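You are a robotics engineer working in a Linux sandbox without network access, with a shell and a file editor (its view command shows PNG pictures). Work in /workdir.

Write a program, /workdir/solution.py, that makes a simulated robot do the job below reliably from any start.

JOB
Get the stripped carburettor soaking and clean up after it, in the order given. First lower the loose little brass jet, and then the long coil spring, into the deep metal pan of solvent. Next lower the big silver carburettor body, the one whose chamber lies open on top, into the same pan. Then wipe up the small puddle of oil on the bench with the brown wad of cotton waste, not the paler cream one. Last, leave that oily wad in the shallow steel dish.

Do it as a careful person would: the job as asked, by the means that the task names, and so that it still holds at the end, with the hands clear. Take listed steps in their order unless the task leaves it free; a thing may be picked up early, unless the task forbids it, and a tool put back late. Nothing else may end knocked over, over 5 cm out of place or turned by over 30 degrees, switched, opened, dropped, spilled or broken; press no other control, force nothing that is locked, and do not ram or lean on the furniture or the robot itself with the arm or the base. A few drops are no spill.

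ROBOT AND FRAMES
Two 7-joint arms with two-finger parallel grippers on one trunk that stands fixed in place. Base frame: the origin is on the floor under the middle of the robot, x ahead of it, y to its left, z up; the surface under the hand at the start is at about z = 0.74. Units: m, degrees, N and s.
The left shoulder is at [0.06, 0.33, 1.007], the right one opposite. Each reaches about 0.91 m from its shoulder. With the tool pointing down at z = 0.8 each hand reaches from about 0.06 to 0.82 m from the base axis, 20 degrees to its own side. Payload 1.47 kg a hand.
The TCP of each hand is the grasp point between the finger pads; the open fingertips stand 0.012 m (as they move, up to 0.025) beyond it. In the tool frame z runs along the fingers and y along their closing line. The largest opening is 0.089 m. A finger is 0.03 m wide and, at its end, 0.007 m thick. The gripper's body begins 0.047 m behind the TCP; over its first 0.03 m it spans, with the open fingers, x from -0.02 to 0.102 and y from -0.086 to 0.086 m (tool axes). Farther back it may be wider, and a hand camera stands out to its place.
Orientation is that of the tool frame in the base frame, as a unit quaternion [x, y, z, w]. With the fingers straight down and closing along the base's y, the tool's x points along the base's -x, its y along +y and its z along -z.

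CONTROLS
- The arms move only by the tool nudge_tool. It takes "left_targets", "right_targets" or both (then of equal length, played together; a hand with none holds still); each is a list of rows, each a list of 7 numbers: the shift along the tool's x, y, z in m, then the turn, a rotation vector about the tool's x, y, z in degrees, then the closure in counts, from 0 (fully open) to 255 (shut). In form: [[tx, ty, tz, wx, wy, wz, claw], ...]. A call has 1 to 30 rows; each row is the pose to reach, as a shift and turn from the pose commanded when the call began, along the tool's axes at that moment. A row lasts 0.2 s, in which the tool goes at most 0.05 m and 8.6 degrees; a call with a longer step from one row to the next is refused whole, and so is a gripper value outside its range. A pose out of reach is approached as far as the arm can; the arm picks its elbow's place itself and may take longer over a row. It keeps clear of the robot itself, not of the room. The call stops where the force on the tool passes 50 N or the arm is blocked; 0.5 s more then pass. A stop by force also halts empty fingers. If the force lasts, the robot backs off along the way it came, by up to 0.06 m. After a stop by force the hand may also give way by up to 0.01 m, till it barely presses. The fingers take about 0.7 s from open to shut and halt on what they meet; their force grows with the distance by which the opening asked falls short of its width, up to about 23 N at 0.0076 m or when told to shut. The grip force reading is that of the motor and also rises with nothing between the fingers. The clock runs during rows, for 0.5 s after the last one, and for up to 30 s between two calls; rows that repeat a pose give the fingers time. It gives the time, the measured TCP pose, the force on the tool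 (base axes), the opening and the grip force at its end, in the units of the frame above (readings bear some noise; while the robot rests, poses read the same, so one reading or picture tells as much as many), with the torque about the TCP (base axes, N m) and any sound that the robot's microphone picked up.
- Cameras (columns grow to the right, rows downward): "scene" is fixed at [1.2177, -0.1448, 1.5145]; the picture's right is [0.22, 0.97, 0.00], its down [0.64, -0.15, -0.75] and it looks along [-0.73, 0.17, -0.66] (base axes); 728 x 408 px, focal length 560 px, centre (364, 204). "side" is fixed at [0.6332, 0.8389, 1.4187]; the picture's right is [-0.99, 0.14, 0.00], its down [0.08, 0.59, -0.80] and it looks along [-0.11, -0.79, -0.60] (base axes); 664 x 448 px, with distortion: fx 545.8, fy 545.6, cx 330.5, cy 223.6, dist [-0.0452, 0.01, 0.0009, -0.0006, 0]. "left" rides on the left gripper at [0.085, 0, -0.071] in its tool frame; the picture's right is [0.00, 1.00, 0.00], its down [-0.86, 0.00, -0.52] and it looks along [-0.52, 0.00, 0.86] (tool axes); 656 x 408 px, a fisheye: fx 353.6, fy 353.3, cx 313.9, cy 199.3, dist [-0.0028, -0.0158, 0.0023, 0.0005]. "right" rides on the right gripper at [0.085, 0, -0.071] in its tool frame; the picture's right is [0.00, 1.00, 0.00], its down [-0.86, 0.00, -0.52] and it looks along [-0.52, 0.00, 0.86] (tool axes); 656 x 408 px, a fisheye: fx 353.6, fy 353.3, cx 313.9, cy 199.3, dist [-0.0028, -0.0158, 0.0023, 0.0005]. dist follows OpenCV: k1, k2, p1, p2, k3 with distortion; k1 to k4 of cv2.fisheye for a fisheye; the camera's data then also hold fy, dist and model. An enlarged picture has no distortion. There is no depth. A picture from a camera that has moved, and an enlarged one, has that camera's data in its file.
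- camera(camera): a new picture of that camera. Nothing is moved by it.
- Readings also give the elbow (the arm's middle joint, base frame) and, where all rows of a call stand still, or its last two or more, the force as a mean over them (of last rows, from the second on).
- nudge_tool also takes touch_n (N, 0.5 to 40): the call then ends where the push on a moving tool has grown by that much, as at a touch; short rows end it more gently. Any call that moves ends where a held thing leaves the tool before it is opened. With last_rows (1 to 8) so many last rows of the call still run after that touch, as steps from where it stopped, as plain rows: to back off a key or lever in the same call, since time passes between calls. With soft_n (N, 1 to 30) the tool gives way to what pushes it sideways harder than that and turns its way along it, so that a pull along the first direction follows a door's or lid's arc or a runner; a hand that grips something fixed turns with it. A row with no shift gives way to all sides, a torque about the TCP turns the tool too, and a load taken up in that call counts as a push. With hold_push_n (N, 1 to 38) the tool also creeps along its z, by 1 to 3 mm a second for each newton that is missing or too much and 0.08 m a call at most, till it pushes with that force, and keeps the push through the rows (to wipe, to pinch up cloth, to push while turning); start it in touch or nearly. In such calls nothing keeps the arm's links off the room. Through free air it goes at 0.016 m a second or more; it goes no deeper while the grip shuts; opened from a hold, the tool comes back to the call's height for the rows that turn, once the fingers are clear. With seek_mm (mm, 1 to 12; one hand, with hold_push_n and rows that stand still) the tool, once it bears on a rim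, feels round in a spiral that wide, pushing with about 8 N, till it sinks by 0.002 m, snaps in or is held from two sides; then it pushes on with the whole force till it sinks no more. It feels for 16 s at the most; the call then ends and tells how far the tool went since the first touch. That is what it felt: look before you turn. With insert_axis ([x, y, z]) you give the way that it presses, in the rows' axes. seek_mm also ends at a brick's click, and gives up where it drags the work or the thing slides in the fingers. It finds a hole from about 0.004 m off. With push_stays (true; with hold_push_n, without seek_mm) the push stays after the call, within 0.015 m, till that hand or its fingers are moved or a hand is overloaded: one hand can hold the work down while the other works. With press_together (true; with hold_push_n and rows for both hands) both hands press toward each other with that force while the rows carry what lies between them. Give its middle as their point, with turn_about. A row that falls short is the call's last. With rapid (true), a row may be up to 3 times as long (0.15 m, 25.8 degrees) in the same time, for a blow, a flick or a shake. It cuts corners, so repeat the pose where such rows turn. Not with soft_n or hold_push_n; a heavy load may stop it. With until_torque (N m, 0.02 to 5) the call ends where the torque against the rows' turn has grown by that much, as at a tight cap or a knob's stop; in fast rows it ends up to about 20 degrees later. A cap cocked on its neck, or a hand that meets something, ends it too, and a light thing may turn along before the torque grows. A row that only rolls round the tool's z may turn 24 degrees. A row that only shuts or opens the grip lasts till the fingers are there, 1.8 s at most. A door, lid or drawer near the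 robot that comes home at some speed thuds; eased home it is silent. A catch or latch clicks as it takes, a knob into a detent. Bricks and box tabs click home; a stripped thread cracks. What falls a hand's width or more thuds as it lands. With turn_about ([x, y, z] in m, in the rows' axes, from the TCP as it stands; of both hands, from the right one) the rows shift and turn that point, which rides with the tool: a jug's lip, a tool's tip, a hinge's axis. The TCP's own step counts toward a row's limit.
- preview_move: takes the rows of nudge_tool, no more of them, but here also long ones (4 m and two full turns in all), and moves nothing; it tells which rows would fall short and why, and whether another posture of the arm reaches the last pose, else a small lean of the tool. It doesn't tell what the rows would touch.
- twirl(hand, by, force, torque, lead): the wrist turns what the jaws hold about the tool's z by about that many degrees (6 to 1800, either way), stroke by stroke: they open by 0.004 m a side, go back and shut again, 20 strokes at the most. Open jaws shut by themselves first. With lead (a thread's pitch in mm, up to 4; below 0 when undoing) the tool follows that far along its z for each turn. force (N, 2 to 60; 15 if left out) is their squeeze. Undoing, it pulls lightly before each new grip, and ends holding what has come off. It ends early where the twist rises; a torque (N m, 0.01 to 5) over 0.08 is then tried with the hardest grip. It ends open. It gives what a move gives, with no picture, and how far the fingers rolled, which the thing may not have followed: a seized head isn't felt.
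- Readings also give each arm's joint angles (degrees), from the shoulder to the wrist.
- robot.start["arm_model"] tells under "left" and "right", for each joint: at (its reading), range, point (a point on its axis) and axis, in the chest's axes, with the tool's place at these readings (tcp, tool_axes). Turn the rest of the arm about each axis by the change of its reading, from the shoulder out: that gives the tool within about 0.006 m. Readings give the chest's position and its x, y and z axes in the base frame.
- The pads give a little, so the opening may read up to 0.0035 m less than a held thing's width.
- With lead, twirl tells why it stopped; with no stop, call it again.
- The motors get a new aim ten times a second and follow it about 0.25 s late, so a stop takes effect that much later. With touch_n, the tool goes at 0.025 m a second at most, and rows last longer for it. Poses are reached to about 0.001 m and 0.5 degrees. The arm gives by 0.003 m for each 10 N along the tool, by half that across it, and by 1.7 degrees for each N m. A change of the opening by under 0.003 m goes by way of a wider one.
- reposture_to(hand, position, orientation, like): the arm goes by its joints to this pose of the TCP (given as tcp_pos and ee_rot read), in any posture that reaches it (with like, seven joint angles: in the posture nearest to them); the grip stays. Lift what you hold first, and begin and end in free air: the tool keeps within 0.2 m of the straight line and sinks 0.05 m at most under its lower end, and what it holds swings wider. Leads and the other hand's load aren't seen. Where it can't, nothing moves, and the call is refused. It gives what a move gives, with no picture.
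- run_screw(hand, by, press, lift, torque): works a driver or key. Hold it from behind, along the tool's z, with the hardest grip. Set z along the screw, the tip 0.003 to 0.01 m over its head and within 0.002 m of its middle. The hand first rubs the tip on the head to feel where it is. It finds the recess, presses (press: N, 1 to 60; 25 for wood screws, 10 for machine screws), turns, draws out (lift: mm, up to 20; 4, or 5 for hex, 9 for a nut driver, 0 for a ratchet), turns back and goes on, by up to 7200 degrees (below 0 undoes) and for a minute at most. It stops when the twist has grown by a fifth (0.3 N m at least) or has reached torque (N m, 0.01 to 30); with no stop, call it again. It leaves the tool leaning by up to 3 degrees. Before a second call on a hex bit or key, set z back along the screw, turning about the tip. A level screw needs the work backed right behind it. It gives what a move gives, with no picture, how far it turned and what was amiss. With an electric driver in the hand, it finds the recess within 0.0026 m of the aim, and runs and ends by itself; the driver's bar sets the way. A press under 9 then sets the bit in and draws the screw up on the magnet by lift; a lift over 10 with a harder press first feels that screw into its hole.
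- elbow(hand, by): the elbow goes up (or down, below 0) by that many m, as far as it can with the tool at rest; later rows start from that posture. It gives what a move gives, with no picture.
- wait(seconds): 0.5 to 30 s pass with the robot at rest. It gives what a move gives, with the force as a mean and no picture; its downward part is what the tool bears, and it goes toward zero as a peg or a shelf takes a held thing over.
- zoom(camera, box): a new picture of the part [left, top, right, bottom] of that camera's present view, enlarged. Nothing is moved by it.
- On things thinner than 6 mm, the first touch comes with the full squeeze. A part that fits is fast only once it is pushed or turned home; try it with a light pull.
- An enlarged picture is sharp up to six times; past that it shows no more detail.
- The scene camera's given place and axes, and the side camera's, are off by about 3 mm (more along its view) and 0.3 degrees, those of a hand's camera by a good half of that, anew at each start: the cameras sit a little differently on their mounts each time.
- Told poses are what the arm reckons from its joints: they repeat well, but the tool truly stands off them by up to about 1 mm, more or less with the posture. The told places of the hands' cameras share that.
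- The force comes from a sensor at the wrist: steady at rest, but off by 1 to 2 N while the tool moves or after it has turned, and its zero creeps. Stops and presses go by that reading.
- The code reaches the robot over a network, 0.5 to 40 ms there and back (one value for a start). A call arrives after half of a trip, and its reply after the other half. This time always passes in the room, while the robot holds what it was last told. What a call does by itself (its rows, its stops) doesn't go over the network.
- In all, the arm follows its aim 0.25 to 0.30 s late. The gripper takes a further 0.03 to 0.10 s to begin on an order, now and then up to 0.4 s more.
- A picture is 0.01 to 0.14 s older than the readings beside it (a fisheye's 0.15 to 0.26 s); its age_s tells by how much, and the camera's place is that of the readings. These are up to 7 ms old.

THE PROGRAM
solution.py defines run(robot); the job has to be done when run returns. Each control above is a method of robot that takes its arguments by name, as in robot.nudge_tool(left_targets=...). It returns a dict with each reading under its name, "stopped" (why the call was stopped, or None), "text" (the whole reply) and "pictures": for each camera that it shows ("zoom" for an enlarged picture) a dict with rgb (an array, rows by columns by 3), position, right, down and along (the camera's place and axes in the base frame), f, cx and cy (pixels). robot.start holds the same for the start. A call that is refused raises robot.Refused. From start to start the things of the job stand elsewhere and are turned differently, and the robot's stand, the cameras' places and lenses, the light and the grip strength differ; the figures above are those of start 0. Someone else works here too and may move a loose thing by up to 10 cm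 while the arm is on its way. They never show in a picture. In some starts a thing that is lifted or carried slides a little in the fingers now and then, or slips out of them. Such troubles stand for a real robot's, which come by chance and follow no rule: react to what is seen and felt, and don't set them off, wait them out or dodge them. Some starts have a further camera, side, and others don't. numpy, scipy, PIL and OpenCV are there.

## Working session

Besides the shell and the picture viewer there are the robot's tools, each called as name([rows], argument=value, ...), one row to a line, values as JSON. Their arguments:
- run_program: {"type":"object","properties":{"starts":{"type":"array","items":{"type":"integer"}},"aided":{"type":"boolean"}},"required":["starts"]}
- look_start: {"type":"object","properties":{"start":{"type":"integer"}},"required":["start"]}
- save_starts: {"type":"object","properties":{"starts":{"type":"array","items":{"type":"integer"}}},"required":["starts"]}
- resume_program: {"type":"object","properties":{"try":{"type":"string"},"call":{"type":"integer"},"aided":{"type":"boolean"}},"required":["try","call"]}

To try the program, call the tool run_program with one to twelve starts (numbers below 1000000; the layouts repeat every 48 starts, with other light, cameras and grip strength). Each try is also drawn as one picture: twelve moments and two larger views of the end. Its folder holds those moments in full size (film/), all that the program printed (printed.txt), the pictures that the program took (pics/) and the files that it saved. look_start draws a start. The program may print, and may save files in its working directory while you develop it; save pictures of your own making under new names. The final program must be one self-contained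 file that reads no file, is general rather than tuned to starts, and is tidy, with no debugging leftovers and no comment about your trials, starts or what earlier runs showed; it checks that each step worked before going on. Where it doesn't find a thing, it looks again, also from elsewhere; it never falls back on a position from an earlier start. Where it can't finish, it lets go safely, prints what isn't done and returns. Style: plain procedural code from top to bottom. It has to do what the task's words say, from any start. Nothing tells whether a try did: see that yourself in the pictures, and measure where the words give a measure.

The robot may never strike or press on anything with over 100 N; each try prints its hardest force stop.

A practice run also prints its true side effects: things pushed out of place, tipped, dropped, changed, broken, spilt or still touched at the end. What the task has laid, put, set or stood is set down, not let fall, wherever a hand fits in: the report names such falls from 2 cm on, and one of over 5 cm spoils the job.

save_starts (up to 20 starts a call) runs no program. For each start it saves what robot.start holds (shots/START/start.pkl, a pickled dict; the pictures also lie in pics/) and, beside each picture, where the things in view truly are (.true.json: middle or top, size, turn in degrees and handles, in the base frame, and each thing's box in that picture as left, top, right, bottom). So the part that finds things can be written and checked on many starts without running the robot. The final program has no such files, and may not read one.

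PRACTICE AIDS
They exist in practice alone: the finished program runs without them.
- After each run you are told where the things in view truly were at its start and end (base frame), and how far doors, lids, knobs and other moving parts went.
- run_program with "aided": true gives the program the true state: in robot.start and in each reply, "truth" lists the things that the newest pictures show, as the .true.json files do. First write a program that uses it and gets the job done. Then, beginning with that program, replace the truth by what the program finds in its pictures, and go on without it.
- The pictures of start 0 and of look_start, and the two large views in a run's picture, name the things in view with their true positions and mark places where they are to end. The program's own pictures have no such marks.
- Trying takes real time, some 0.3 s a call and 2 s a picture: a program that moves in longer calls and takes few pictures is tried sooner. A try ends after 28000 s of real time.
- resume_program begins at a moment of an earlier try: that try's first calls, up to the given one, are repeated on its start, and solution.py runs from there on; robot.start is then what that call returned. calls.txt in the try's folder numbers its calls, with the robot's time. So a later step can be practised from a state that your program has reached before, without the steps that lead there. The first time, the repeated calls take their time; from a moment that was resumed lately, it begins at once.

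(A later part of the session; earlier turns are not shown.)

```bash
cd /workdir && ls dev dev/src && wc -l dev/src/* && cat dev/build.sh && cat dev/src/a_motion.py
```

```text
dev:
aided1.py
build.sh
cam.py
carb.py
data.py
data1.py
data2.py
dbg.py
ed.py
env.py
ev1.py
ev2.py
ev3.py
events.sh
exp2.py
exp3.py
exp4.py
exp5.py
exp6.py
exp7.py
exp8.py
exp9.py
fit1.py
hooks.py
kin.py
lib0.py
m.png
m1.png
m_scene_0.png
m_scene_12.png
m_scene_18.png
m_scene_6.png
model.py
model_views.py
mont.py
motion.py
pics.py
reach.py
src
src_v25
st1.py
t.py
t2.py
truth.py
vis0.py

dev/src:
a_motion.py
b_vision.py
c_find.py
d_carb.py
e_steps.py
  224 dev/src/a_motion.py
  308 dev/src/b_vision.py
   62 dev/src/c_find.py
  225 dev/src/d_carb.py
  333 dev/src/e_steps.py
 1152 total
#!/bin/bash
# usage: build.sh [final | extra files]
cd /workdir
if [ "$1" = final ]; then cat dev/src/*.py > solution.py; else cat dev/src/*.py dev/hooks.py "$@" > solution.py; fi
python3 -c "import solution" && wc -l solution.py
"""Soaks the jet, the spring and the carburettor in the pan, wipes up the oil and leaves the wad in the dish.

Lengths are in metres and angles in degrees, in the base frame. A pose is a pair (position, rotation).
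"""
import itertools

import cv2
import numpy as np
from scipy import ndimage, signal, spatial
from scipy.spatial.transform import Rotation as Rot

BENCH = 0.74
PAN_FLOOR, SOLVENT_TOP, PAN_RIM, PAN_RADIUS = 0.744, 0.81, 0.842, 0.096
DISH_RIM, DISH_RADIUS = 0.782, 0.073
FLANGE_TOP = 0.817

SAFE_HEIGHT = 0.90
REACH = 0.64
PARKING = {"left": np.array([0.40, 0.55, 0.98]), "right": np.array([0.40, -0.52, 0.98])}
OTHER_HAND = {"left": "right", "right": "left"}
CAMERA_ON_TOOL = np.array([0.085, 0.0, -0.071])
CAMERA_TILT = 31
UP = np.array([0.0, 0.0, 1.0])
FLIP = Rot.from_quat([0, 1, 0, 0])

OPENINGS = [0.0, 0.0056, 0.0157, 0.0269, 0.0368, 0.0536, 0.072, 0.0888]
COUNTS = [255, 235, 210, 180, 150, 100, 50, 0]
TIP_LENGTHS = [0.0246, 0.0251, 0.0255, 0.0253, 0.0246, 0.0224, 0.0185, 0.013]
WIDE = OPENINGS[-1]

state = {}          # the newest readings
claw = {}           # the opening last asked of each hand
mount_error = {}    # how far each hand's camera sits from its told place
places = {}         # name -> (xy, yaw) where a thing was last seen
overview = []       # the pictures of the newest survey of the bench


# ---------------------------------------------------------------- geometry

def first(items):
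    return items[0]


def unit(angle):
    return np.array([np.cos(np.radians(angle)), np.sin(np.radians(angle))])


def heading(v):
    return np.degrees(np.arctan2(v[1], v[0]))


def wrap(angle, period=360.0):
    return (angle + period / 2) % period - period / 2


def at(xy, z):
    return np.array([xy[0], xy[1], z])


def apart(a, b):
    return np.hypot(a[0] - b[0], a[1] - b[1])


def about_z(angle):
    return Rot.from_euler("z", angle, degrees=True)


def tool_rot(yaw, lean=(0.0, 0.0)):
    """Fingers down, the camera toward the heading yaw, then the fingertips swung along the level vector lean."""
    return Rot.from_rotvec([lean[1], -lean[0], 0.0], degrees=True) * about_z(yaw + 180) * FLIP


def yaw_and_lean(hand, pos, rot):
    z = rot.apply(UP)
    lean = unit(heading(z)) * np.degrees(np.arccos(np.clip(-z[2], -1, 1)))
    yaw = heading((rot.inv() * tool_rot(0, lean)).apply([1, 0, 0]))
    return outward(hand, pos) + wrap(yaw - outward(hand, pos)), lean


# ---------------------------------------------------------------- the arms

def note(reply):
    state.update({key: value for key, value in reply.items() if key != "pictures"})


def tcp(hand):
    return np.array(state[hand + "_tcp_pos"])


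def tool(hand):
    return Rot.from_quat(state[hand + "_ee_rot"])


def width(hand):
    return state[hand + "_grip_width"]


def holding(hand, least):
    """Whether the fingers squeeze something thicker than that."""
    return width(hand) > max(least, claw[hand]) and state[hand + "_grasp_force"] > 3


def shoulder(hand):
    return np.array(state["chest position"]) + state["arm_model"][hand]["point"][0]


def outward(hand, xy):
    return heading(np.asarray(xy)[:2] - shoulder(hand)[:2])


def tip_length(opening):
    return np.interp(opening, OPENINGS, TIP_LENGTHS)


def stretch(hand, pos, rot):
    """Distance from the shoulder to the wrist that this pose needs."""
    z = rot.apply(UP)
    d = pos - 0.247 * z - shoulder(hand)
    return np.hypot(d @ z, np.linalg.norm(np.cross(d, z)) - 0.076)


def drawn_in(hand, pos, rot):
    """The position, drawn toward the shoulder as far as is needed to reach it."""
    while stretch(hand, pos, rot) > REACH and apart(pos, shoulder(hand)) > 0.3:
        pos = pos - at(unit(outward(hand, pos)) * 0.003, 0)
    return pos


def hand_outline(pos, rot, opening):
    """Points along the edges of the gripper and its camera."""
    half, tip = opening / 2, tip_length(opening)
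    link = [np.interp(opening, [0, 0.054, WIDE], values) for values in ([0.05, 0.073, 0.086], [-0.035, -0.053, -0.071])]
    side = np.array([(0.015, half + 0.008, tip), (0.015, half + 0.015, tip - 0.042), (0.008, *link),
                     (0.025, 0.05, -0.047), (0.04, 0.052, -0.165), (0.05, 0.05, -0.25)])
    camera = np.array([(0.04, 0.015, -0.135), (0.075, 0.015, -0.08), (0.093, 0.015, -0.066), (0.112, 0.015, -0.09)])
    plug = np.array([(-0.03, 0.018, -0.084), (-0.058, 0.018, -0.084), (-0.058, 0.018, -0.13)])
    edges = [edge * [1, y, 1] for edge in (side, side * [-1, 1, 1], camera, plug) for y in (1, -1)]
    return pos + rot.apply(np.vstack([np.linspace(edge[:-1], edge[1:], 8).reshape(-1, 3) for edge in edges]))


def wall_gap(points, name, radius, rim):
    """Least distance of the points from the wall of a round vessel."""
    if name not in places:
        return np.inf
    beside = abs(apart(points.T, places[name][0]) - radius) - 0.003
    return np.hypot(np.maximum(beside, 0), np.maximum(points[:, 2] - rim, 0)).min()


def carburettor_gap(points):
    """Least distance of the points from a ball round the carburettor."""
    return np.linalg.norm(points - at(places["carburettor"][0], BENCH + 0.045), axis=1).min() - 0.06


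def usable(hand, pos, rot, opening):
    """Whether the arm reaches the pose with the hand clear of the bench, the pan and the dish."""
    if stretch(hand, pos + 0.02 * UP, rot) > REACH or abs(yaw_and_lean(hand, pos, rot)[0] - outward(hand, pos)) > 125:
        return False
    points = hand_outline(pos, rot, opening)
    return (points[:, 2].min() > BENCH - 0.001 and wall_gap(points, "pan", PAN_RADIUS, PAN_RIM) > 0.008
            and wall_gap(points, "dish", DISH_RADIUS, DISH_RIM) > 0.005)


def play(robot, hand, poses, **options):
    """Takes the hand through the poses; False if something stopped it."""
    grip = int(np.interp(claw[hand], OPENINGS, COUNTS))
    for begin in range(0, len(poses), 30):
        start, back = tcp(hand), tool(hand).inv()
        rows = [[*back.apply(pos - start).tolist(), *(back * rot).as_rotvec(degrees=True).tolist(), grip]
                for pos, rot in poses[begin:begin + 30]]
        note(robot.nudge_tool(**{hand + "_targets": rows}, **options))
        if state["stopped"]:
            return False
    return True


def move(robot, hand, pos, rot=None, step=0.04, **options):
    """Moves in a straight line, turning the way round that suits the wrist, and comes to rest."""
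    start = tcp(hand)
    yaw0, lean0 = yaw_and_lean(hand, start, tool(hand))
    yaw1, lean1 = (yaw0, lean0) if rot is None else yaw_and_lean(hand, pos, rot)
    swing = np.hypot(yaw1 - yaw0, apart(lean0, lean1))
    count = int(np.ceil(max(1, np.linalg.norm(pos - start) / step, swing / min(7.0, 350 * step))))
    shares = [*np.arange(1, count + 1) / count, 1.0]
    poses = [(start + (pos - start) * s, tool_rot(yaw0 + (yaw1 - yaw0) * s, lean0 + (lean1 - lean0) * s)) for s in shares]
    return play(robot, hand, poses, **options)


def set_grip(robot, hand, opening):
    claw[hand] = opening
    play(robot, hand, [(tcp(hand), tool(hand))] * 2)


def rise(robot, hand):
    """Lifts the hand straight up to where it passes over everything."""
    if tcp(hand)[2] > SAFE_HEIGHT - 0.01:
        return True
    return (move(robot, hand, at(tcp(hand), min(tcp(hand)[2] + 0.06, SAFE_HEIGHT)), step=0.015)
            and move(robot, hand, drawn_in(hand, at(tcp(hand), SAFE_HEIGHT), tool(hand)), step=0.02))


def park(robot, hand):
    if np.linalg.norm(tcp(hand) - PARKING[hand]) > 0.02:
        rise(robot, hand)
        move(robot, hand, PARKING[hand], tool_rot(outward(hand, PARKING[hand])))


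def travel(robot, hand, pos, rot):
    """Goes up, across and, feeling its way, down to the pose, once the other hand has made room."""
    park(robot, OTHER_HAND[hand])
    high = drawn_in(hand, at(pos, max(pos[2], SAFE_HEIGHT)), rot)
    return (rise(robot, hand) and move(robot, hand, high, rot)
            and (pos[2] >= SAFE_HEIGHT or move(robot, hand, pos, rot, step=0.005, touch_n=5)))


def square_up(robot, hand):
    """Parks the hand with the elbow up and the wrist in the middle of its range."""
    pos = PARKING[hand] + 0.07 * UP
    swivel = np.sign(state["arm_model"][hand]["axis"][0][2]) * outward(hand, pos)
    note(robot.reposture_to(hand=hand, position=pos.tolist(), orientation=tool_rot(outward(hand, pos)).as_quat().tolist(),
                            like=[float(swivel), -10.0, 0.0, 120.0, 0.0, 70.0, 0.0]))
    set_grip(robot, hand, WIDE)
    park(robot, hand)
```

```bash
cd /workdir && cat dev/src/b_vision.py dev/src/c_find.py
```

```text
# ---------------------------------------------------------------- pictures

def project(pic, points):
    """Pixel columns and rows of points; far outside the picture for points that are not in front."""
    d = np.asarray(points, "f4") - np.float32(pic["position"])
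    x, y, z = (d @ np.float32(pic[axis]) for axis in ("right", "down", "along"))
    if pic.get("model") == "fisheye":
        r = np.maximum(np.hypot(x, y), 1e-9)
        t = np.arctan2(r, z)
        scale = t * np.polyval(np.float32([*pic["dist"][::-1], 1]), t * t) / r
    else:
        scale = 1 / np.maximum(z, 1e-6)
    scale = np.where(z > 0.01, scale, 1e3)
    return pic["cx"] - 0.5 + pic["f"] * x * scale, pic["cy"] - 0.5 + pic.get("fy", pic["f"]) * y * scale


def hide(pic, points):
    """The picture with the convex body that these points span marked as not in view."""
    free = pic["rgba"][..., 3].copy()
    pixels = np.clip(np.stack(project(pic, points), -1), -5000, 5000)
    cv2.fillConvexPoly(free, cv2.convexHull(pixels.astype(np.int32)), 0)
    return dict(pic, rgba=np.dstack([pic["rgb"], free]))


def hide_pan(pic):
    return hide(pic, [at(places["pan"][0] + unit(angle) * (PAN_RADIUS + 0.005), z)
                      for angle in range(0, 360, 15) for z in (BENCH, PAN_RIM)])


def hide_fingers(pic, opening):
    half, tip, (pos, rot) = opening / 2, tip_length(opening), pic["tool"]
    finger = [(y, z) for y in (half - 0.002, half + 0.015) for z in (tip + 0.002, tip - 0.045)]
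    link = [(half - 0.002, tip - 0.04), (half + 0.018, tip - 0.04), (0.0, -0.047), (0.053 + 0.4 * opening, -0.035 - 0.35 * opening)]
    for side, part in itertools.product((1, -1), (finger, link)):
        pic = hide(pic, pos + rot.apply([(x, side * y, z) for y, z in part for x in (-0.016, 0.016)]))
    return pic


def prepared(pic, hand):
    """The picture with its camera where it truly sits on the hand, and a fourth channel for what is in view."""
    position = np.array(pic["position"]) + tool(hand).apply(mount_error.get(hand, np.zeros(3)))
    rgba = np.dstack([pic["rgb"], np.full(pic["rgb"].shape[:2], 255, np.uint8)])
    return dict(pic, position=position, rgba=rgba, hand=hand, tool=(tcp(hand), tool(hand)))


def snap(robot, hand):
    pic = hide_fingers(prepared(robot.camera(camera=hand)["pictures"][hand], hand), width(hand))
    if holding(hand, 0.02):
        pic = hide(pic, tcp(hand) + tool(hand).apply(list(itertools.product((-0.07, 0.07), (-0.035, 0.035), (0, 0.03)))))
    return pic


def look(robot, hand, xy, height):
    """A picture of the place from a camera at that height, as nearly over it as the arm allows."""
    way, distance = outward(hand, xy), apart(xy, shoulder(hand))
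    beyond = np.clip(distance - np.clip(distance, 0.36, 0.8), -0.12, 0.15)
    rot = tool_rot(way, unit(way) * (CAMERA_TILT + heading([height - BENCH, beyond])))
    over = shoulder(hand)[:2] + unit(way) * np.clip(distance - beyond, 0.36, 0.9)
    travel(robot, hand, at(over, height) - rot.apply(CAMERA_ON_TOOL), rot)
    return snap(robot, hand)


def grid(half, res):
    steps = np.arange(-round(half / res), round(half / res) + 1, dtype="f4") * res
    return np.meshgrid(steps, steps, indexing="ij")


def turned_grid(half, res, yaw):
    x, y = grid(half, res)
    c, s = np.float32(unit(yaw))
    return x * c + y * s, y * c - x * s


def disc(radius, res):
    return np.uint8(np.hypot(*grid(radius, res)) <= radius)


def sample(pic, points):
    """Log brightness, redness and olive tint at the points, and which of them are in view."""
    u, v = project(pic, points)
    rgba = cv2.remap(pic["rgba"], u.astype("f4"), v.astype("f4"), cv2.INTER_LINEAR)
    r, g, b = np.moveaxis(np.log(rgba[..., :3].astype("f4") + 8), -1, 0)
    return (r + g + b) / 3, r - g, (r + g) / 2 - b - 1.6 * (r - g), rgba[..., 3] == 255


def camera_offset(pics):
    """How far a hand's camera sits from its told place, in the tool frame, going by the wide open fingertips."""
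    right, down = (axis.reshape(-1, 1, 1) for axis in grid(0.008, 0.00025))
    shifts = right * [0, 1, 0] + down * [-0.857, 0, -0.515]
    found = []
    for side in (1, -1):
        edge = np.vstack([np.linspace([0.0135, 0.047, 0.012], [0.0135, 0.051, 0.012], 8),
                          np.linspace([-0.01, WIDE / 2, 0.011], [0.01, WIDE / 2, 0.011], 8)]) * [1, side, 1] - shifts
        across = np.repeat([[0.0005, 0, 0.0003], [0, -0.0005 * side, 0]], 8, axis=0)
        score = 0
        for pic in pics:
            pos, rot = pic["tool"]
            outside, inside = (sample(pic, pos + (edge + step) @ rot.as_matrix().T)[0] for step in (across, -across))
            score += np.clip(outside - inside, -0.5, 0.5).mean(1)
        found.append(shifts[np.argmax(score), 0])
    return np.mean(found, 0)


def level_points(centre, half, z, res):
    x, y = grid(half, res)
    return np.stack([x + np.float32(centre[0]), y + np.float32(centre[1]), np.full_like(x, z)], -1)


def top_view(pic, centre, half, z, res):
    """The picture laid onto the level plane z, rows along x; its colours are relative to the bench's."""
    points = level_points(centre, half, z, res)
    *layers, seen = sample(pic, points)
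    seen &= apart(points.T, pic["position"]).T < 1.6 * (pic["position"][2] - z)
    *wide, known = sample(pic, level_points(centre, 0.25, BENCH, 0.005))
    usual = [np.median(layer[known]) if known.any() else 0 for layer in wide]
    return *((layer - level) * seen for layer, level in zip(layers, usual)), seen


def blur(image, sigma):
    return cv2.GaussianBlur(np.float32(image), (0, 0), sigma)


def mean_over(image, shape):
    """At each cell, the mean of the image round it, weighted by the shape."""
    weights = shape[::-1, ::-1] / abs(shape).sum()
    return signal.fftconvolve(np.float32(image), weights.astype("c8" if np.iscomplexobj(shape) else "f4"), "same")


def detail(light, seen, sigma):
    return (light - blur(light, sigma) / (blur(seen, sigma) + 1e-6)) * seen


def peak(score, centre, half, res):
    """The highest score within the square of that half width, and its place."""
    cells, middle = round(half / res), len(score) // 2
    score = score[middle - cells:middle + cells + 1, middle - cells:middle + cells + 1]
    index = np.unravel_index(np.argmax(score), score.shape)
    return float(score[index]), np.asarray(centre)[:2] + (np.array(index) - cells) * res


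def best_turn(score_at, centre, half, res, period, step):
    """Best (score, xy, yaw) over all turns, first in coarse steps and then in finer ones."""
    hits = [(*peak(score_at(yaw), centre, half, res), yaw) for yaw in np.arange(0, period, step)]
    for finer in (step / 2, step / 4, step / 8):
        best = max(hits, key=first)[2]
        hits += [(*peak(score_at(yaw), centre, half, res), yaw) for yaw in (best - finer, best + finer)]
    return max(hits, key=first)


def patch_at(mask, centre, res, xy):
    """Places of the cells in the connected patch of a top view that lies nearest to xy."""
    labels = cv2.connectedComponents(np.uint8(mask))[1][mask > 0]
    cells = np.asarray(centre)[:2] + (np.argwhere(mask) - len(mask) // 2) * res
    return cells[labels == labels[np.argmin(apart(cells.T, xy))]] if len(cells) else cells


# ---------------------------------------------------------------- recognising things
# Each spot function searches a square of a picture and gives (score, xy, yaw); a score of 1 or more is convincing.

def ring_score(light, seen, radius, res):
    """How much of the visible part of a circle of that radius follows an edge."""
    dx, dy = np.gradient(blur(light, 0.8))
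    inside = cv2.erode(np.uint8(seen), np.ones((7, 7)))
    weight = inside / (dx * dx + dy * dy + 0.03 ** 2)
    x, y = grid(radius + 0.008, res)
    ring, angle = np.exp(-((np.hypot(x, y) - radius) / 0.003) ** 2), 2 * np.arctan2(y, x)
    fit = mean_over(weight * (dx * dx - dy * dy), ring * np.cos(angle)) + mean_over(weight * 2 * dx * dy, ring * np.sin(angle))
    return fit * 2 / np.pi / np.maximum(mean_over(inside, ring), 0.4)


def spot_pan(pic, centre, half):
    res = 0.0015
    light, _, olive, seen = top_view(pic, centre, half + 0.105, PAN_RIM, res)
    solvent = mean_over(olive > 0.12, disc(0.09, res))
    score = ring_score(light, seen, PAN_RADIUS, res) * np.clip(solvent / 0.05, 0.3, 1)
    return *peak(score / 0.45, centre, half, res), 0.0


def spot_dish(pic, centre, half):
    res = 0.0015
    light, _, _, seen = top_view(hide_pan(pic), centre, half + 0.085, DISH_RIM, res)
    return *peak(ring_score(light, seen, DISH_RADIUS, res) / 0.48, centre, half, res), 0.0


def bar_and_margin(yaw, length, breadth, gap, res):
    along, across = map(abs, turned_grid(length / 2 + 4 * gap, res, yaw))
    beyond = np.maximum(along - length / 2, across - breadth / 2)
    return beyond < 0, (beyond > gap) & (beyond < 4 * gap)


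def spot_jet(pic, centre, half):
    """A short brass bar with nothing much round it."""
    res = 0.001 if half < 0.15 else 0.002
    light, red, olive, seen = top_view(pic, centre, half + 0.035, BENCH + 0.0035, res)
    around = abs(np.hypot(*grid(0.03, res)) - 0.024) < 0.006
    busy = mean_over(np.maximum(abs(detail(light, seen, 0.003 / res)) - 0.06, 0), around)
    plain = np.exp(-busy / 0.04 - np.maximum(mean_over(light, around) - 0.4, 0) / 0.2)
    tint = np.clip(olive, 0, 0.4)
    brass = tint * np.exp(-((red - 0.08) / 0.13) ** 4 - (np.maximum(olive - 0.45, 0) / 0.1) ** 2)

    def score_at(yaw):
        body, margin = bar_and_margin(yaw, 0.028, 0.006, 0.002, res)
        return (mean_over(brass, body) - mean_over(tint, margin)) * plain / 0.15
    return best_turn(score_at, centre, half, res, 180, 20)


def spot_spring(pic, centre, half, z=BENCH + 0.008):
    """A long bar of evenly spaced stripes that is not print on paper."""
    res, pitch = 0.002, 0.0043
    light, red, _, seen = top_view(pic, centre, round(half + 0.05, 2), z, res / 2)
    fine = np.clip(detail(light, seen, 2), -0.25, 0.25)
    bare = 1 - mean_over(((light > 0.4) & (red < -0.08))[::2, ::2], disc(0.04, res))

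    def score_at(yaw):
        along, across = turned_grid(0.012, res / 2, yaw)
        stripes = np.exp(2j * np.pi * along / pitch - (along / 0.007) ** 2 - (across / 0.0015) ** 2)
        coils = abs(mean_over(fine, stripes)[::2, ::2]) * np.pi / 2
        body, margin = bar_and_margin(yaw, 0.072, 0.014, 0.004, res)
        return (mean_over(np.minimum(coils, 0.12), body) - 1.5 * mean_over(coils, margin)) * bare / 0.04
    return best_turn(score_at, centre, half, res, 180, 15)


def flange_pattern(yaw, res):
    """Expected brightness and redness of the open chamber's flange with its shreds of gasket, and the band they cover."""
    x, y = (1000 * axis for axis in turned_grid(0.036, res, yaw))
    opening = np.hypot(np.maximum(abs(x) - 15.7, 0), np.maximum(abs(y) - 14.7, 0)) - 8
    outline = np.minimum(np.maximum(abs(x) - 28.6, abs(y) - 27.5), np.hypot(abs(x) - 26.2, abs(y) - 24.9) - 4.8)
    shreds = [(-26.2, 9, 2.3, 8.7), (26.2, -6, 2.3, 8.7), (4, 25.1, 8.7, 2.3), (-8, -25.1, 8.7, 2.3), (10, -25.1, 8.7, 2.3)]
    gasket = np.min([np.hypot((x - a) / c, (y - b) / d) for a, b, c, d in shreds], 0) < 1
    face = (opening > 0) & (outline < 0)
    band = (opening > -4) & (outline < 3)
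    light, red = np.float32(face & ~gasket), np.float32(gasket)
    return (light - light[band].mean()) * band, (red - red[face].mean()) * face, band


def spot_flange(pic, centre, half):
    res = 0.0007
    light, red, _, _ = top_view(pic, centre, half + 0.037, FLANGE_TOP, res)

    def score_at(yaw):
        bright, gasket, band = flange_pattern(yaw, res)
        spread = np.sqrt(np.maximum(mean_over(light ** 2, band) - mean_over(light, band) ** 2, 0))
        return (mean_over(light, bright) / (spread + 0.1) + mean_over(np.clip(red, -0.2, 0.2), gasket) / 0.25) / 0.7
    return best_turn(score_at, centre, half, res, 360, 10)


def spot_carburettor(pic, centre, half):
    """A compact jumble of bright and dark grey, however the body lies."""
    res = 0.002
    light, red, _, seen = top_view(pic, centre, half + 0.09, BENCH + 0.05, res)
    contrast = np.sqrt(blur(detail(light, seen, 3) ** 2, 1.5))
    jumble = np.clip(contrast / 0.2 - 0.5, 0, 1) * (blur(red, 1.5) < -0.02) * (blur(light, 4) < 0.8)
    around = np.hypot(*grid(0.09, res))
    score = mean_over(jumble, around < 0.045) - 0.7 * mean_over(jumble, (around > 0.07) & (around < 0.09))
    return *peak(score / 0.4, centre, half, res), 0.0


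def spot_wad(pic, centre, half):
    res = 0.001
    light, red, olive, seen = top_view(pic, centre, half + 0.08, BENCH + 0.022, res)
    threads = blur(np.minimum(abs(detail(light, seen, 2)), 0.2), 3) > 0.04
    brown = (blur(red, 4) > -0.06) & (blur(olive, 4) > 0.02) & (blur(light, 6) < 0.7)
    tangle = cv2.morphologyEx(np.uint8(threads & brown), cv2.MORPH_CLOSE, disc(0.004, res))
    tangle = cv2.morphologyEx(tangle, cv2.MORPH_OPEN, disc(0.01, res))
    cells = patch_at(tangle, centre, res, peak(blur(tangle, 20), centre, half, res)[1])
    if len(cells) < 3:
        return 0.0, np.asarray(centre)[:2], 0.0
    return len(cells) * res ** 2 / 0.003, cells.mean(0), heading(np.linalg.eigh(np.cov(cells.T))[1][:, 1])


def oil_mask(pic, centre, half, res):
    """Smooth cells with the olive tint of oil on the bench."""
    light, red, olive, seen = top_view(hide_pan(pic), centre, half, BENCH, res)
    olive = blur(olive, 0.002 / res)
    smooth = blur(abs(detail(light, seen, 0.002 / res)), 0.002 / res) < 0.04
    return np.uint8((olive > 0.075) & (olive < 0.28) & (red < 0) & (light < 0.4) & smooth & seen)


def spot_puddle(pic, centre, half):
    res = 0.002
    oil = oil_mask(pic, centre, half + 0.09, res)
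    around = np.hypot(*grid(0.09, res))
    score = mean_over(oil, around < 0.04) - 2 * mean_over(oil, (around > 0.07) & (around < 0.09))
    return *peak(score / 0.35, centre, half, res), 0.0


def shows_in_pan(pic, name):
    """Whether a picture from over the pan shows the jet, the spring or the carburettor in the solvent."""
    pan, res = places["pan"][0], 0.001
    if name == "spring":
        return any(score > 0.7 and apart(xy, pan) < PAN_RADIUS
                   for score, xy, _ in (spot_spring(pic, pan, 0.09, z) for z in (SOLVENT_TOP, PAN_FLOOR + 0.008)))
    if name == "carburettor":
        light, _, olive, _ = top_view(pic, pan, 0.05, 0.8, res)
        return np.mean(((olive < 0.15) & (light < 0.6))[disc(0.05, res) > 0]) > 0.35
    _, red, olive, seen = top_view(pic, pan, 0.1, PAN_FLOOR, res)
    redder, floor = detail(red, seen, 8) * (olive > 0.1), np.hypot(*grid(0.1, res)) < 0.085

    def score_at(yaw):
        body, margin = bar_and_margin(yaw, 0.028, 0.006, 0.002, res)
        return (mean_over(redder, body) - mean_over(redder, margin)) * floor
    return best_turn(score_at, pan, 0.085, res, 180, 20)[0] > 0.036


SPOT = {"pan": spot_pan, "dish": spot_dish, "jet": spot_jet, "spring": spot_spring,
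        "carburettor": spot_carburettor, "wad": spot_wad, "puddle": spot_puddle}


# ---------------------------------------------------------------- finding things

SURVEYS = [[("right", (0.40, -0.22)), ("right", (0.68, -0.18)), ("left", (0.76, 0.20)), ("left", (0.57, 0.28)), ("left", (0.33, 0.13))],
           [("right", (0.30, -0.05)), ("right", (0.55, -0.42)), ("right", (0.84, -0.10)), ("left", (0.56, 0.02)),
            ("left", (0.86, 0.30)), ("left", (0.62, 0.52)), ("left", (0.32, 0.36))]]


def survey(robot, viewpoints):
    overview[:] = [look(robot, hand, xy, 1.10) for hand, xy in viewpoints]


def viewer(hand, xy):
    """This hand, unless the other is better placed to look there."""
    return hand if apart(xy, shoulder(hand)) < 0.9 and apart(xy, PARKING[OTHER_HAND[hand]]) > 0.3 else OTHER_HAND[hand]


def confirm(robot, hand, name, guess):
    """Looks from close above the guess and notes the thing's place if it is there or near by."""
    for _ in range(3):
        eye = viewer(hand, guess)
        aside = unit(outward(eye, guess) - 90) * 0.18 * holding(eye, 0.02)
        score, xy, yaw = SPOT[name](look(robot, eye, guess + aside, 1.06 if name == "pan" else 1.02), guess, 0.12)
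        if score >= 1 and apart(xy, guess) < 0.03:
            places[name] = xy, yaw
            return True
        if score < 0.6 or apart(xy, guess) < 0.01:
            break
        guess = xy
    return False


def locate(robot, hand, name):
    """Finds a thing: where it was last seen, else where the survey suggests it, else in new surveys."""
    if name in places and confirm(robot, hand, name, places[name][0]):
        return True
    for viewpoints in (None, *SURVEYS):
        if viewpoints:
            survey(robot, viewpoints)
        hits = sorted((SPOT[name](pic, pic["position"], 0.3) for pic in overview), key=first, reverse=True)
        for index, (score, xy, _) in enumerate(hits):
            new = all(apart(xy, earlier[1]) > 0.06 for earlier in hits[:index])
            if new and score > 0.5 and confirm(robot, hand, name, xy):
                return True
    return False


def hover(robot, hand, name, plan):
    """Holds the hand at the first of the two poses that plan(xy, yaw) gives for a thing, and sees that it is still there.

    Gives the second pose, or None if the thing is not found or out of reach.
    """
    for _ in range(4):
        poses = plan(*places[name]) if locate(robot, hand, name) else None
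        if poses is None:
            return None
        if travel(robot, hand, *poses[0]):
            score, xy, _ = SPOT[name](snap(robot, hand), places[name][0], 0.03)
            if score > 0.6 and apart(xy, places[name][0]) < (0.025 if name == "wad" else 0.008):
                return poses[1]
    return None
```

```bash
cd /workdir && cat dev/src/d_carb.py
```

```text
# ---------------------------------------------------------------- how the carburettor lies
# In the body's frame z is up when it stands, x runs from the bell mouth to the spigot, and the origin is its middle.

BASE_TO_MIDDLE = np.array([0.006, -0.002, 0.043])
METAL, BLACK, BRASS, BARE = range(4)
LAYER = 0.003
CANVAS_HALF, CANVAS_LEVEL = 0.09, 0.80


def carburettor_model(step):
    """Points on the body's surface, step mm apart: their places, their colours and whether they bear a squeeze."""
    x, y, z = np.mgrid[-46:60:step, -55:48:step, 0.5 - step:93:step]

    def rod(along, low, high, u, v, radius):
        return (along >= low) & (along <= high) & (np.hypot(u, v) <= radius)

    def box(x0, x1, y0, y1, z0, z1):
        return (x >= x0) & (x <= x1) & (y >= y0) & (y <= y1) & (z >= z0) & (z <= z1)

    dome = rod(z, 0, 21, x, y, np.interp(z, [4, 4.1, 13, 21], [34, 31, 28, 20])) & ~rod(z, 0, 15, x, y, 30 - z / 2)
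    lugs = rod(z, 0, 12, x + 24, y - 25, 4.7) | rod(z, 0, 12, x - 24, y + 25, 4.7)
    barrel = rod(x, -44.5, 55, y, z - 44, np.interp(x, [-41, -40, -18, 17], [25, 23, 20, 18.5])) | box(-15, 17, -20, 20, 20, 60)
    bore = rod(x, -45, 56, y, z - 44, np.interp(x, [-44, -18], [21.5, 13]))
    chamber = box(-26, 26, -25, 25, 60, 72) | box(-28.6, 28.6, -27.4, 27.4, 72, 77) | rod(z, 67, 77, abs(x) - 26.2, abs(y) - 24.9, 4.8)
    valve = rod(y, 20, 34, x + 9, z - 39.5, 14.5) | rod(y, 20, 41, x + 9, z - 39.5, 10)
    casting = (dome | lugs | barrel | chamber | valve) & ~bore & ~box(-23.7, 23.7, -22.7, 22.7, 62, 78)
    sensor = rod(y, 20, 40, x - 30, z - 43, 13.3) | box(40, 57, 25, 39, 36, 51) | box(24, 36, 21, 26, 23, 62)
    posts = rod(z, 60, 85, x, y, 5.3) | rod(z, 60, 83, x + 20, abs(y) - 8, 1.5) | rod(z, 0, 14, x - 33, y + 37, 2)
    linkage = box(14, 39, -42, -22, 12, 14) | box(22, 48, -44, -38, 36, 55) | rod(z, 55, 87, x - 43, y + 25.5, 2.5 + 2.7 * (z > 76))
    knobs = rod(y, -53, -43, x - 0.5, z - 53, 6.8) | rod(y, -37, -20, x - 28, z - 43, 8)
    brass = (rod(z, 60, 90, x - 13, y, 3) | rod(z, 60, 89, x - 19, y - 13, 1.8) | rod(y, 26, 45, x + 4, z - 68, 3.3)
             | rod(x, -41, -26, abs(y) - 8.5, z - 67, 2.3) | rod(y, -43, -20, x - 0.5, z - 53, 1.8) | rod(x, 27, 27 + step, y, z - 44, 13))
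    solid = casting | sensor | posts | linkage | knobs | brass
    skin = solid & ~ndimage.binary_erosion(solid)
    colours = np.select([brass, sensor | knobs], [BRASS, BLACK], METAL)
    return np.float32(np.stack([x, y, z], -1)[skin] / 1000 - BASE_TO_MIDDLE), colours[skin], (casting | sensor)[skin]


def even_turns():
    """Turns spread evenly over all the ways that a thing can lie."""
    z = np.linspace(-1, 1, 90)
    ups = np.stack([*unit(137.5 * np.arange(len(z))) * np.sqrt(1 - z * z), z], -1)
    return [about_z(yaw) * Rot.align_vectors([UP], [up])[0] for up in ups for yaw in range(0, 360, 15)]


def resting(points, xy, rot):
    return at(xy, BENCH - (points @ np.float32(rot.as_matrix()[2])).min()), rot


def misfit_table(pics, centre):
    """For each height and colour, how much worse than bare bench it explains each mm of the first picture's top view."""
    eye, canvas = np.float32(pics[0]["position"]), level_points(centre, CANVAS_HALF, CANVAS_LEVEL, 0.001)
    heights = []
    for z in np.arange(BENCH, BENCH + 0.14, LAYER):
        views = [sample(pic, eye + (canvas - eye) * np.float32((eye[2] - z) / (eye[2] - CANVAS_LEVEL))) for pic in pics]
        own, *others = [detail(light, seen, 3) for light, _, _, seen in views]
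        clashes = [np.where(view[3], np.minimum(abs(other - own), 0.1), 0.1) for other, view in zip(others, views[1:])]
        heights.append(blur(np.sort(clashes, 0)[:-1].mean(0), 0.7))
    heights = np.array(heights) / (blur(np.std(heights, 0), 1) + 0.01)
    light, red, olive, seen = top_view(pics[0], centre, CANVAS_HALF, CANVAS_LEVEL, 0.001)
    grey = np.clip((-red - 0.02) / 0.05, -1, 1)
    black = np.clip((-red - 0.08) / 0.12, 0, 1) * np.clip((0.1 - light) / 0.3, 0, 1)
    brass = blur(np.clip((olive - 0.12) / 0.15, 0, 1) * (red > -0.1), 1)
    colours = np.array([-0.7 * grey, 0.6 - 2 * black, 0.4 - 4 * brass, 0 * grey])
    table = ((heights - heights[0])[:, None] + colours) * cv2.erode(np.uint8(seen), disc(0.006, 0.001))
    return table.reshape(-1, *seen.shape)


def drawn(model, pose, eye, centre, res):
    """The row of the misfit table that the model, in this pose, gives to each cell of the top view."""
    points = model[0] @ np.float32(pose[1].as_matrix().T) + np.float32(pose[0])
    on_canvas = eye[:2] + (points[:, :2] - eye[:2]) * (eye[2] - CANVAS_LEVEL) / (eye[2] - points[:, 2:])
    size = 2 * round(CANVAS_HALF / res) + 1
    cells = np.clip((on_canvas - centre) / res + size / 2, 0, size - 1).astype(int) @ [size, 1]
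    rows = np.full(size * size, BARE)
    np.maximum.at(rows, cells, np.round((points[:, 2] - BENCH) / LAYER).astype(int) * 4 + model[1])
    return rows


def fit_carburettor(pics, centre):
    """The pose in which the model best explains a few pictures from above."""
    eye, table = pics[0]["position"], misfit_table(pics, centre)
    rough, fine = carburettor_model(2.5), carburettor_model(1.5)
    rough_table, fine_table = (ndimage.gaussian_filter(table, (0, 0.4 * mm, 0.4 * mm))[:, ::mm, ::mm].copy() for mm in (3, 2))
    size, guesses = rough_table.shape[1], []
    shifts = np.add.outer(np.arange(-9, 10) * size, np.arange(-9, 10))
    for rot in even_turns():
        rows = drawn(rough, resting(rough[0], centre, rot), eye, centre, 0.003)
        cells = np.flatnonzero(rows != BARE)
        misfits = rough_table.take(rows[cells] * size * size + cells + shifts[..., None], mode="clip").sum(-1)
        guesses.append((*peak(-misfits, centre, 0.027, 0.003), rot))

    def rated(pos, rot):
        rows = drawn(fine, (pos, rot), eye, centre, 0.002)
        afloat = (pos[2] - resting(fine[0], pos, rot)[0][2]) / 0.001
        return -fine_table.take(rows * len(rows) + np.arange(len(rows))).sum() - 2 * afloat ** 2, pos, rot

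    def refined(fit, scales):
        for scale, step in itertools.product(scales, np.vstack([np.eye(6), -np.eye(6)])):
            turn = Rot.from_rotvec(step[3:] * 6 * scale, degrees=True)
            fit = max(fit, rated(fit[1] + step[:3] * 0.003 * scale, turn * fit[2]), key=first)
        return fit
    fits = [refined(rated(*resting(fine[0], xy, rot)), (1, 1, 0.5)) for _, xy, rot in sorted(guesses, key=first)[-16:]]
    return max((refined(fit, (1, 0.5, 0.5, 0.25, 0.25)) for fit in sorted(fits, key=first)[-4:]), key=first)[1:]


# ---------------------------------------------------------------- how to hold the carburettor
# A grip is a dict: its pose, the way back out of it in the tool frame, the opening to come with,
# the width that it should find, and whether it is firm enough to carry the body over the pan's rim.

OPEN_BENCH = np.array([0.55, 0.12])
LOW_LIFT, HIGH_LIFT = 0.012, 0.13


def flange_grips(xy, yaw):
    """Grips on the standing body, best first: the lower corners of the leaning fingers dip beside the flange."""
    firm = itertools.product((0,), (40, 35, 45, 30), (0, 180), (True,))
    loose = itertools.product((0, -8, 8, -15, 15), (45, 52, 60), (0, 180, -90, 90), (False,))
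    grips = []
    for twist, lean, side, is_firm in (*firm, *loose):
        corner = at(xy, BENCH) + about_z(yaw).apply([0.005, 0, 0.061] if side % 180 == 0 else [0, 0.005, 0.070])
        rot = tool_rot(yaw + side + twist, unit(yaw + side + twist) * lean)
        grips.append(dict(pose=(corner + rot.apply([0.015, 0, -tip_length(0.055)]), rot), back=rot.inv().apply(0.045 * UP),
                          opening=0.072 if is_firm else 0.08, width=0.056, firm=is_firm))
    return grips


def grips_in_turn(points, sturdy, rot):
    """(unsteadiness, fingertips' place, depth, width) of the ways to close, in that turn of the tool, on sturdy points."""
    res, half = 0.002, 40
    local = rot.inv().apply(points)
    cells = (np.round(local[:, ::2] / res).astype(int) + half).T
    any_part, sturdy_part = np.full((2, 2, 2 * half, 2 * half), -1.0)
    for side, sign in enumerate((1, -1)):
        np.maximum.at(any_part[side], tuple(cells), sign * local[:, 1])
        np.maximum.at(sturdy_part[side], tuple(cells[:, sturdy]), sign * local[sturdy, 1])
    top, found = cells[1].min(), []
    for x, tip in itertools.product(range(half - 14, half + 15, 2), range(top + 6, top + 28, 2)):
        swept = any_part[:, x - 9:x + 10, :tip + 2].max((1, 2))
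        pads = sturdy_part[:, x - 6:x + 7, :tip - 2]
        reach = pads.max((1, 2))
        wedge = (swept - reach).max()
        if reach.sum() < 0.02 or swept.sum() > WIDE - 0.009 or wedge > 0.0016:
            continue
        near, far = (np.argwhere(pad > most - 0.002) + [x - 6 - half, -half] for pad, most in zip(pads, reach))
        skew = spatial.distance.cdist(near, far).min() * res
        (along, deep), across = (near.mean(0) + far.mean(0)) / 2 * res, (reach[0] - reach[1]) / 2
        lever = np.hypot(*rot.apply([along, across, deep])[:2])
        off_pad = abs(along - (x - half) * res) + max(0, deep + 0.012 - (tip - half) * res)
        found.append((0.7 * lever + 8 * wedge + 3 * skew + off_pad, rot.apply([(x - half) * res, across, (tip - half) * res]), (tip - top) * res, reach.sum()))
    return found


def model_grips(middle, turn):
    """Grips on the body however it lies, steadiest first. They close across one of its three axes."""
    points, _, sturdy = carburettor_model(1)
    points, rated = turn.apply(points), []
    for angle, axis in itertools.product(range(0, 360, 15), range(3)):
        closing = turn.apply(np.roll(at(unit(angle), 0), axis))
        slope = np.degrees(np.arcsin(min(abs(closing[2]), 1)))
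        if slope > 30 or (angle % 90 == 0 and angle % 180):
            continue
        upright = Rot.align_vectors([closing, -UP], [[0, 1, 0], UP], weights=[np.inf, 1])[0]
        for lean in range(-45, 46, 15):
            rot = upright * Rot.from_euler("y", lean, degrees=True)
            for cost, tips, depth, girth in sorted(grips_in_turn(points, sturdy, rot), key=first)[:1]:
                grip = dict(pose=(middle + tips - rot.apply(UP) * tip_length(girth), rot), back=-(depth + 0.01) * UP,
                            opening=min(WIDE, girth + 0.024), width=girth, firm=cost < 0.025)
                rated.append((cost + (slope + abs(lean)) / 6000, grip))
    return [grip for cost, grip in sorted(rated, key=first) if cost < 0.05]


def moved(pose, centre, goal, turn=0):
    """The pose after what it belongs to has been turned about the vertical and taken from centre to goal."""
    return at(goal, 0) + about_z(turn).apply(pose[0] - at(centre, 0)), about_z(turn) * pose[1]


def backed_out(pose, back):
    return pose[0] + pose[1].apply(back), pose[1]


def fits(hand, grip, pose, lift=0):
    """Whether the hand can take this grip, or leave it, at that pose, and can lift it so high."""
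    return all(usable(hand, *other, grip["opening"]) for other in (pose, backed_out(pose, grip["back"]), (pose[0] + lift * UP, pose[1])))


def free_way(start, goal):
    """Whether the carburettor can pass low over the bench from start to goal."""
    for name, room in (("pan", 0.175), ("dish", 0.15), ("wad", 0.14)):
        gaps = apart(np.linspace(start[:2], goal, 12).T, places[name][0])
        if gaps.min() < min(room, gaps[0] - 0.002) or gaps[-1] < room:
            return False
    return True


def pose_in_pan(grip, centre):
    """The left hand's pose when it has set the body down in the pan: turned as little as may be, else straightened."""
    pan, (pos, rot) = places["pan"][0], grip["pose"]
    bed = at(pan - unit(outward("left", pan) + 30) * 0.008, centre[2] + PAN_FLOOR - BENCH)
    turns = [about_z(turn) * start for start in (rot, tool_rot(yaw_and_lean("left", pos, rot)[0])) for turn in sorted(range(-180, 180, 15), key=abs)]
    poses = ((bed + (turn * rot.inv()).apply(pos - centre), turn) for turn in turns)
    return next((pose for pose in poses if fits("left", grip, pose, HIGH_LIFT - 0.02)), None)


def plan_carry(centre, grips):
    """(hand, grip, pose beside the pan, pose in the pan); the last is None if the body must first be fetched nearer."""
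    firm = [(grip, inside) for grip in grips if grip["firm"] and (inside := pose_in_pan(grip, centre))]
    stops = [centre[:2]] + [places["pan"][0] + unit(angle) * 0.185 for angle in range(0, 360, 10)]
    stops = sorted((xy for xy in stops if free_way(centre, xy)), key=lambda xy: apart(xy, OPEN_BENCH))
    for grip, inside in firm:
        for stop in stops if fits("left", grip, grip["pose"]) else ():
            if fits("left", grip, moved(grip["pose"], centre, stop), HIGH_LIFT - 0.02):
                return "left", grip, moved(grip["pose"], centre, stop), inside
    shifts = sorted(itertools.product(np.arange(0, 0.3, 0.03), range(-60, 61, 15), (0, -30, 30, -60, 60)),
                    key=lambda shift: shift[0] + abs(shift[1]) / 1500 + abs(shift[2]) / 6000)
    goals = [(centre[:2] + unit(heading(OPEN_BENCH - centre[:2]) + bend) * distance, turn) for distance, turn, bend in shifts]
    goals = [(xy, turn) for xy, turn in goals if free_way(centre, xy)
             and any(fits("left", grip, moved(grip["pose"], centre, xy + unit(outward("left", xy)) * 0.012, turn)) for grip, _ in firm[:8])]
    for hand, grip in itertools.product(("left", "right"), grips):
        for xy, turn in goals if fits(hand, grip, grip["pose"]) else ():
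            if fits(hand, grip, moved(grip["pose"], centre, xy, turn)):
                return hand, grip, moved(grip["pose"], centre, xy, turn), None
    return None
```

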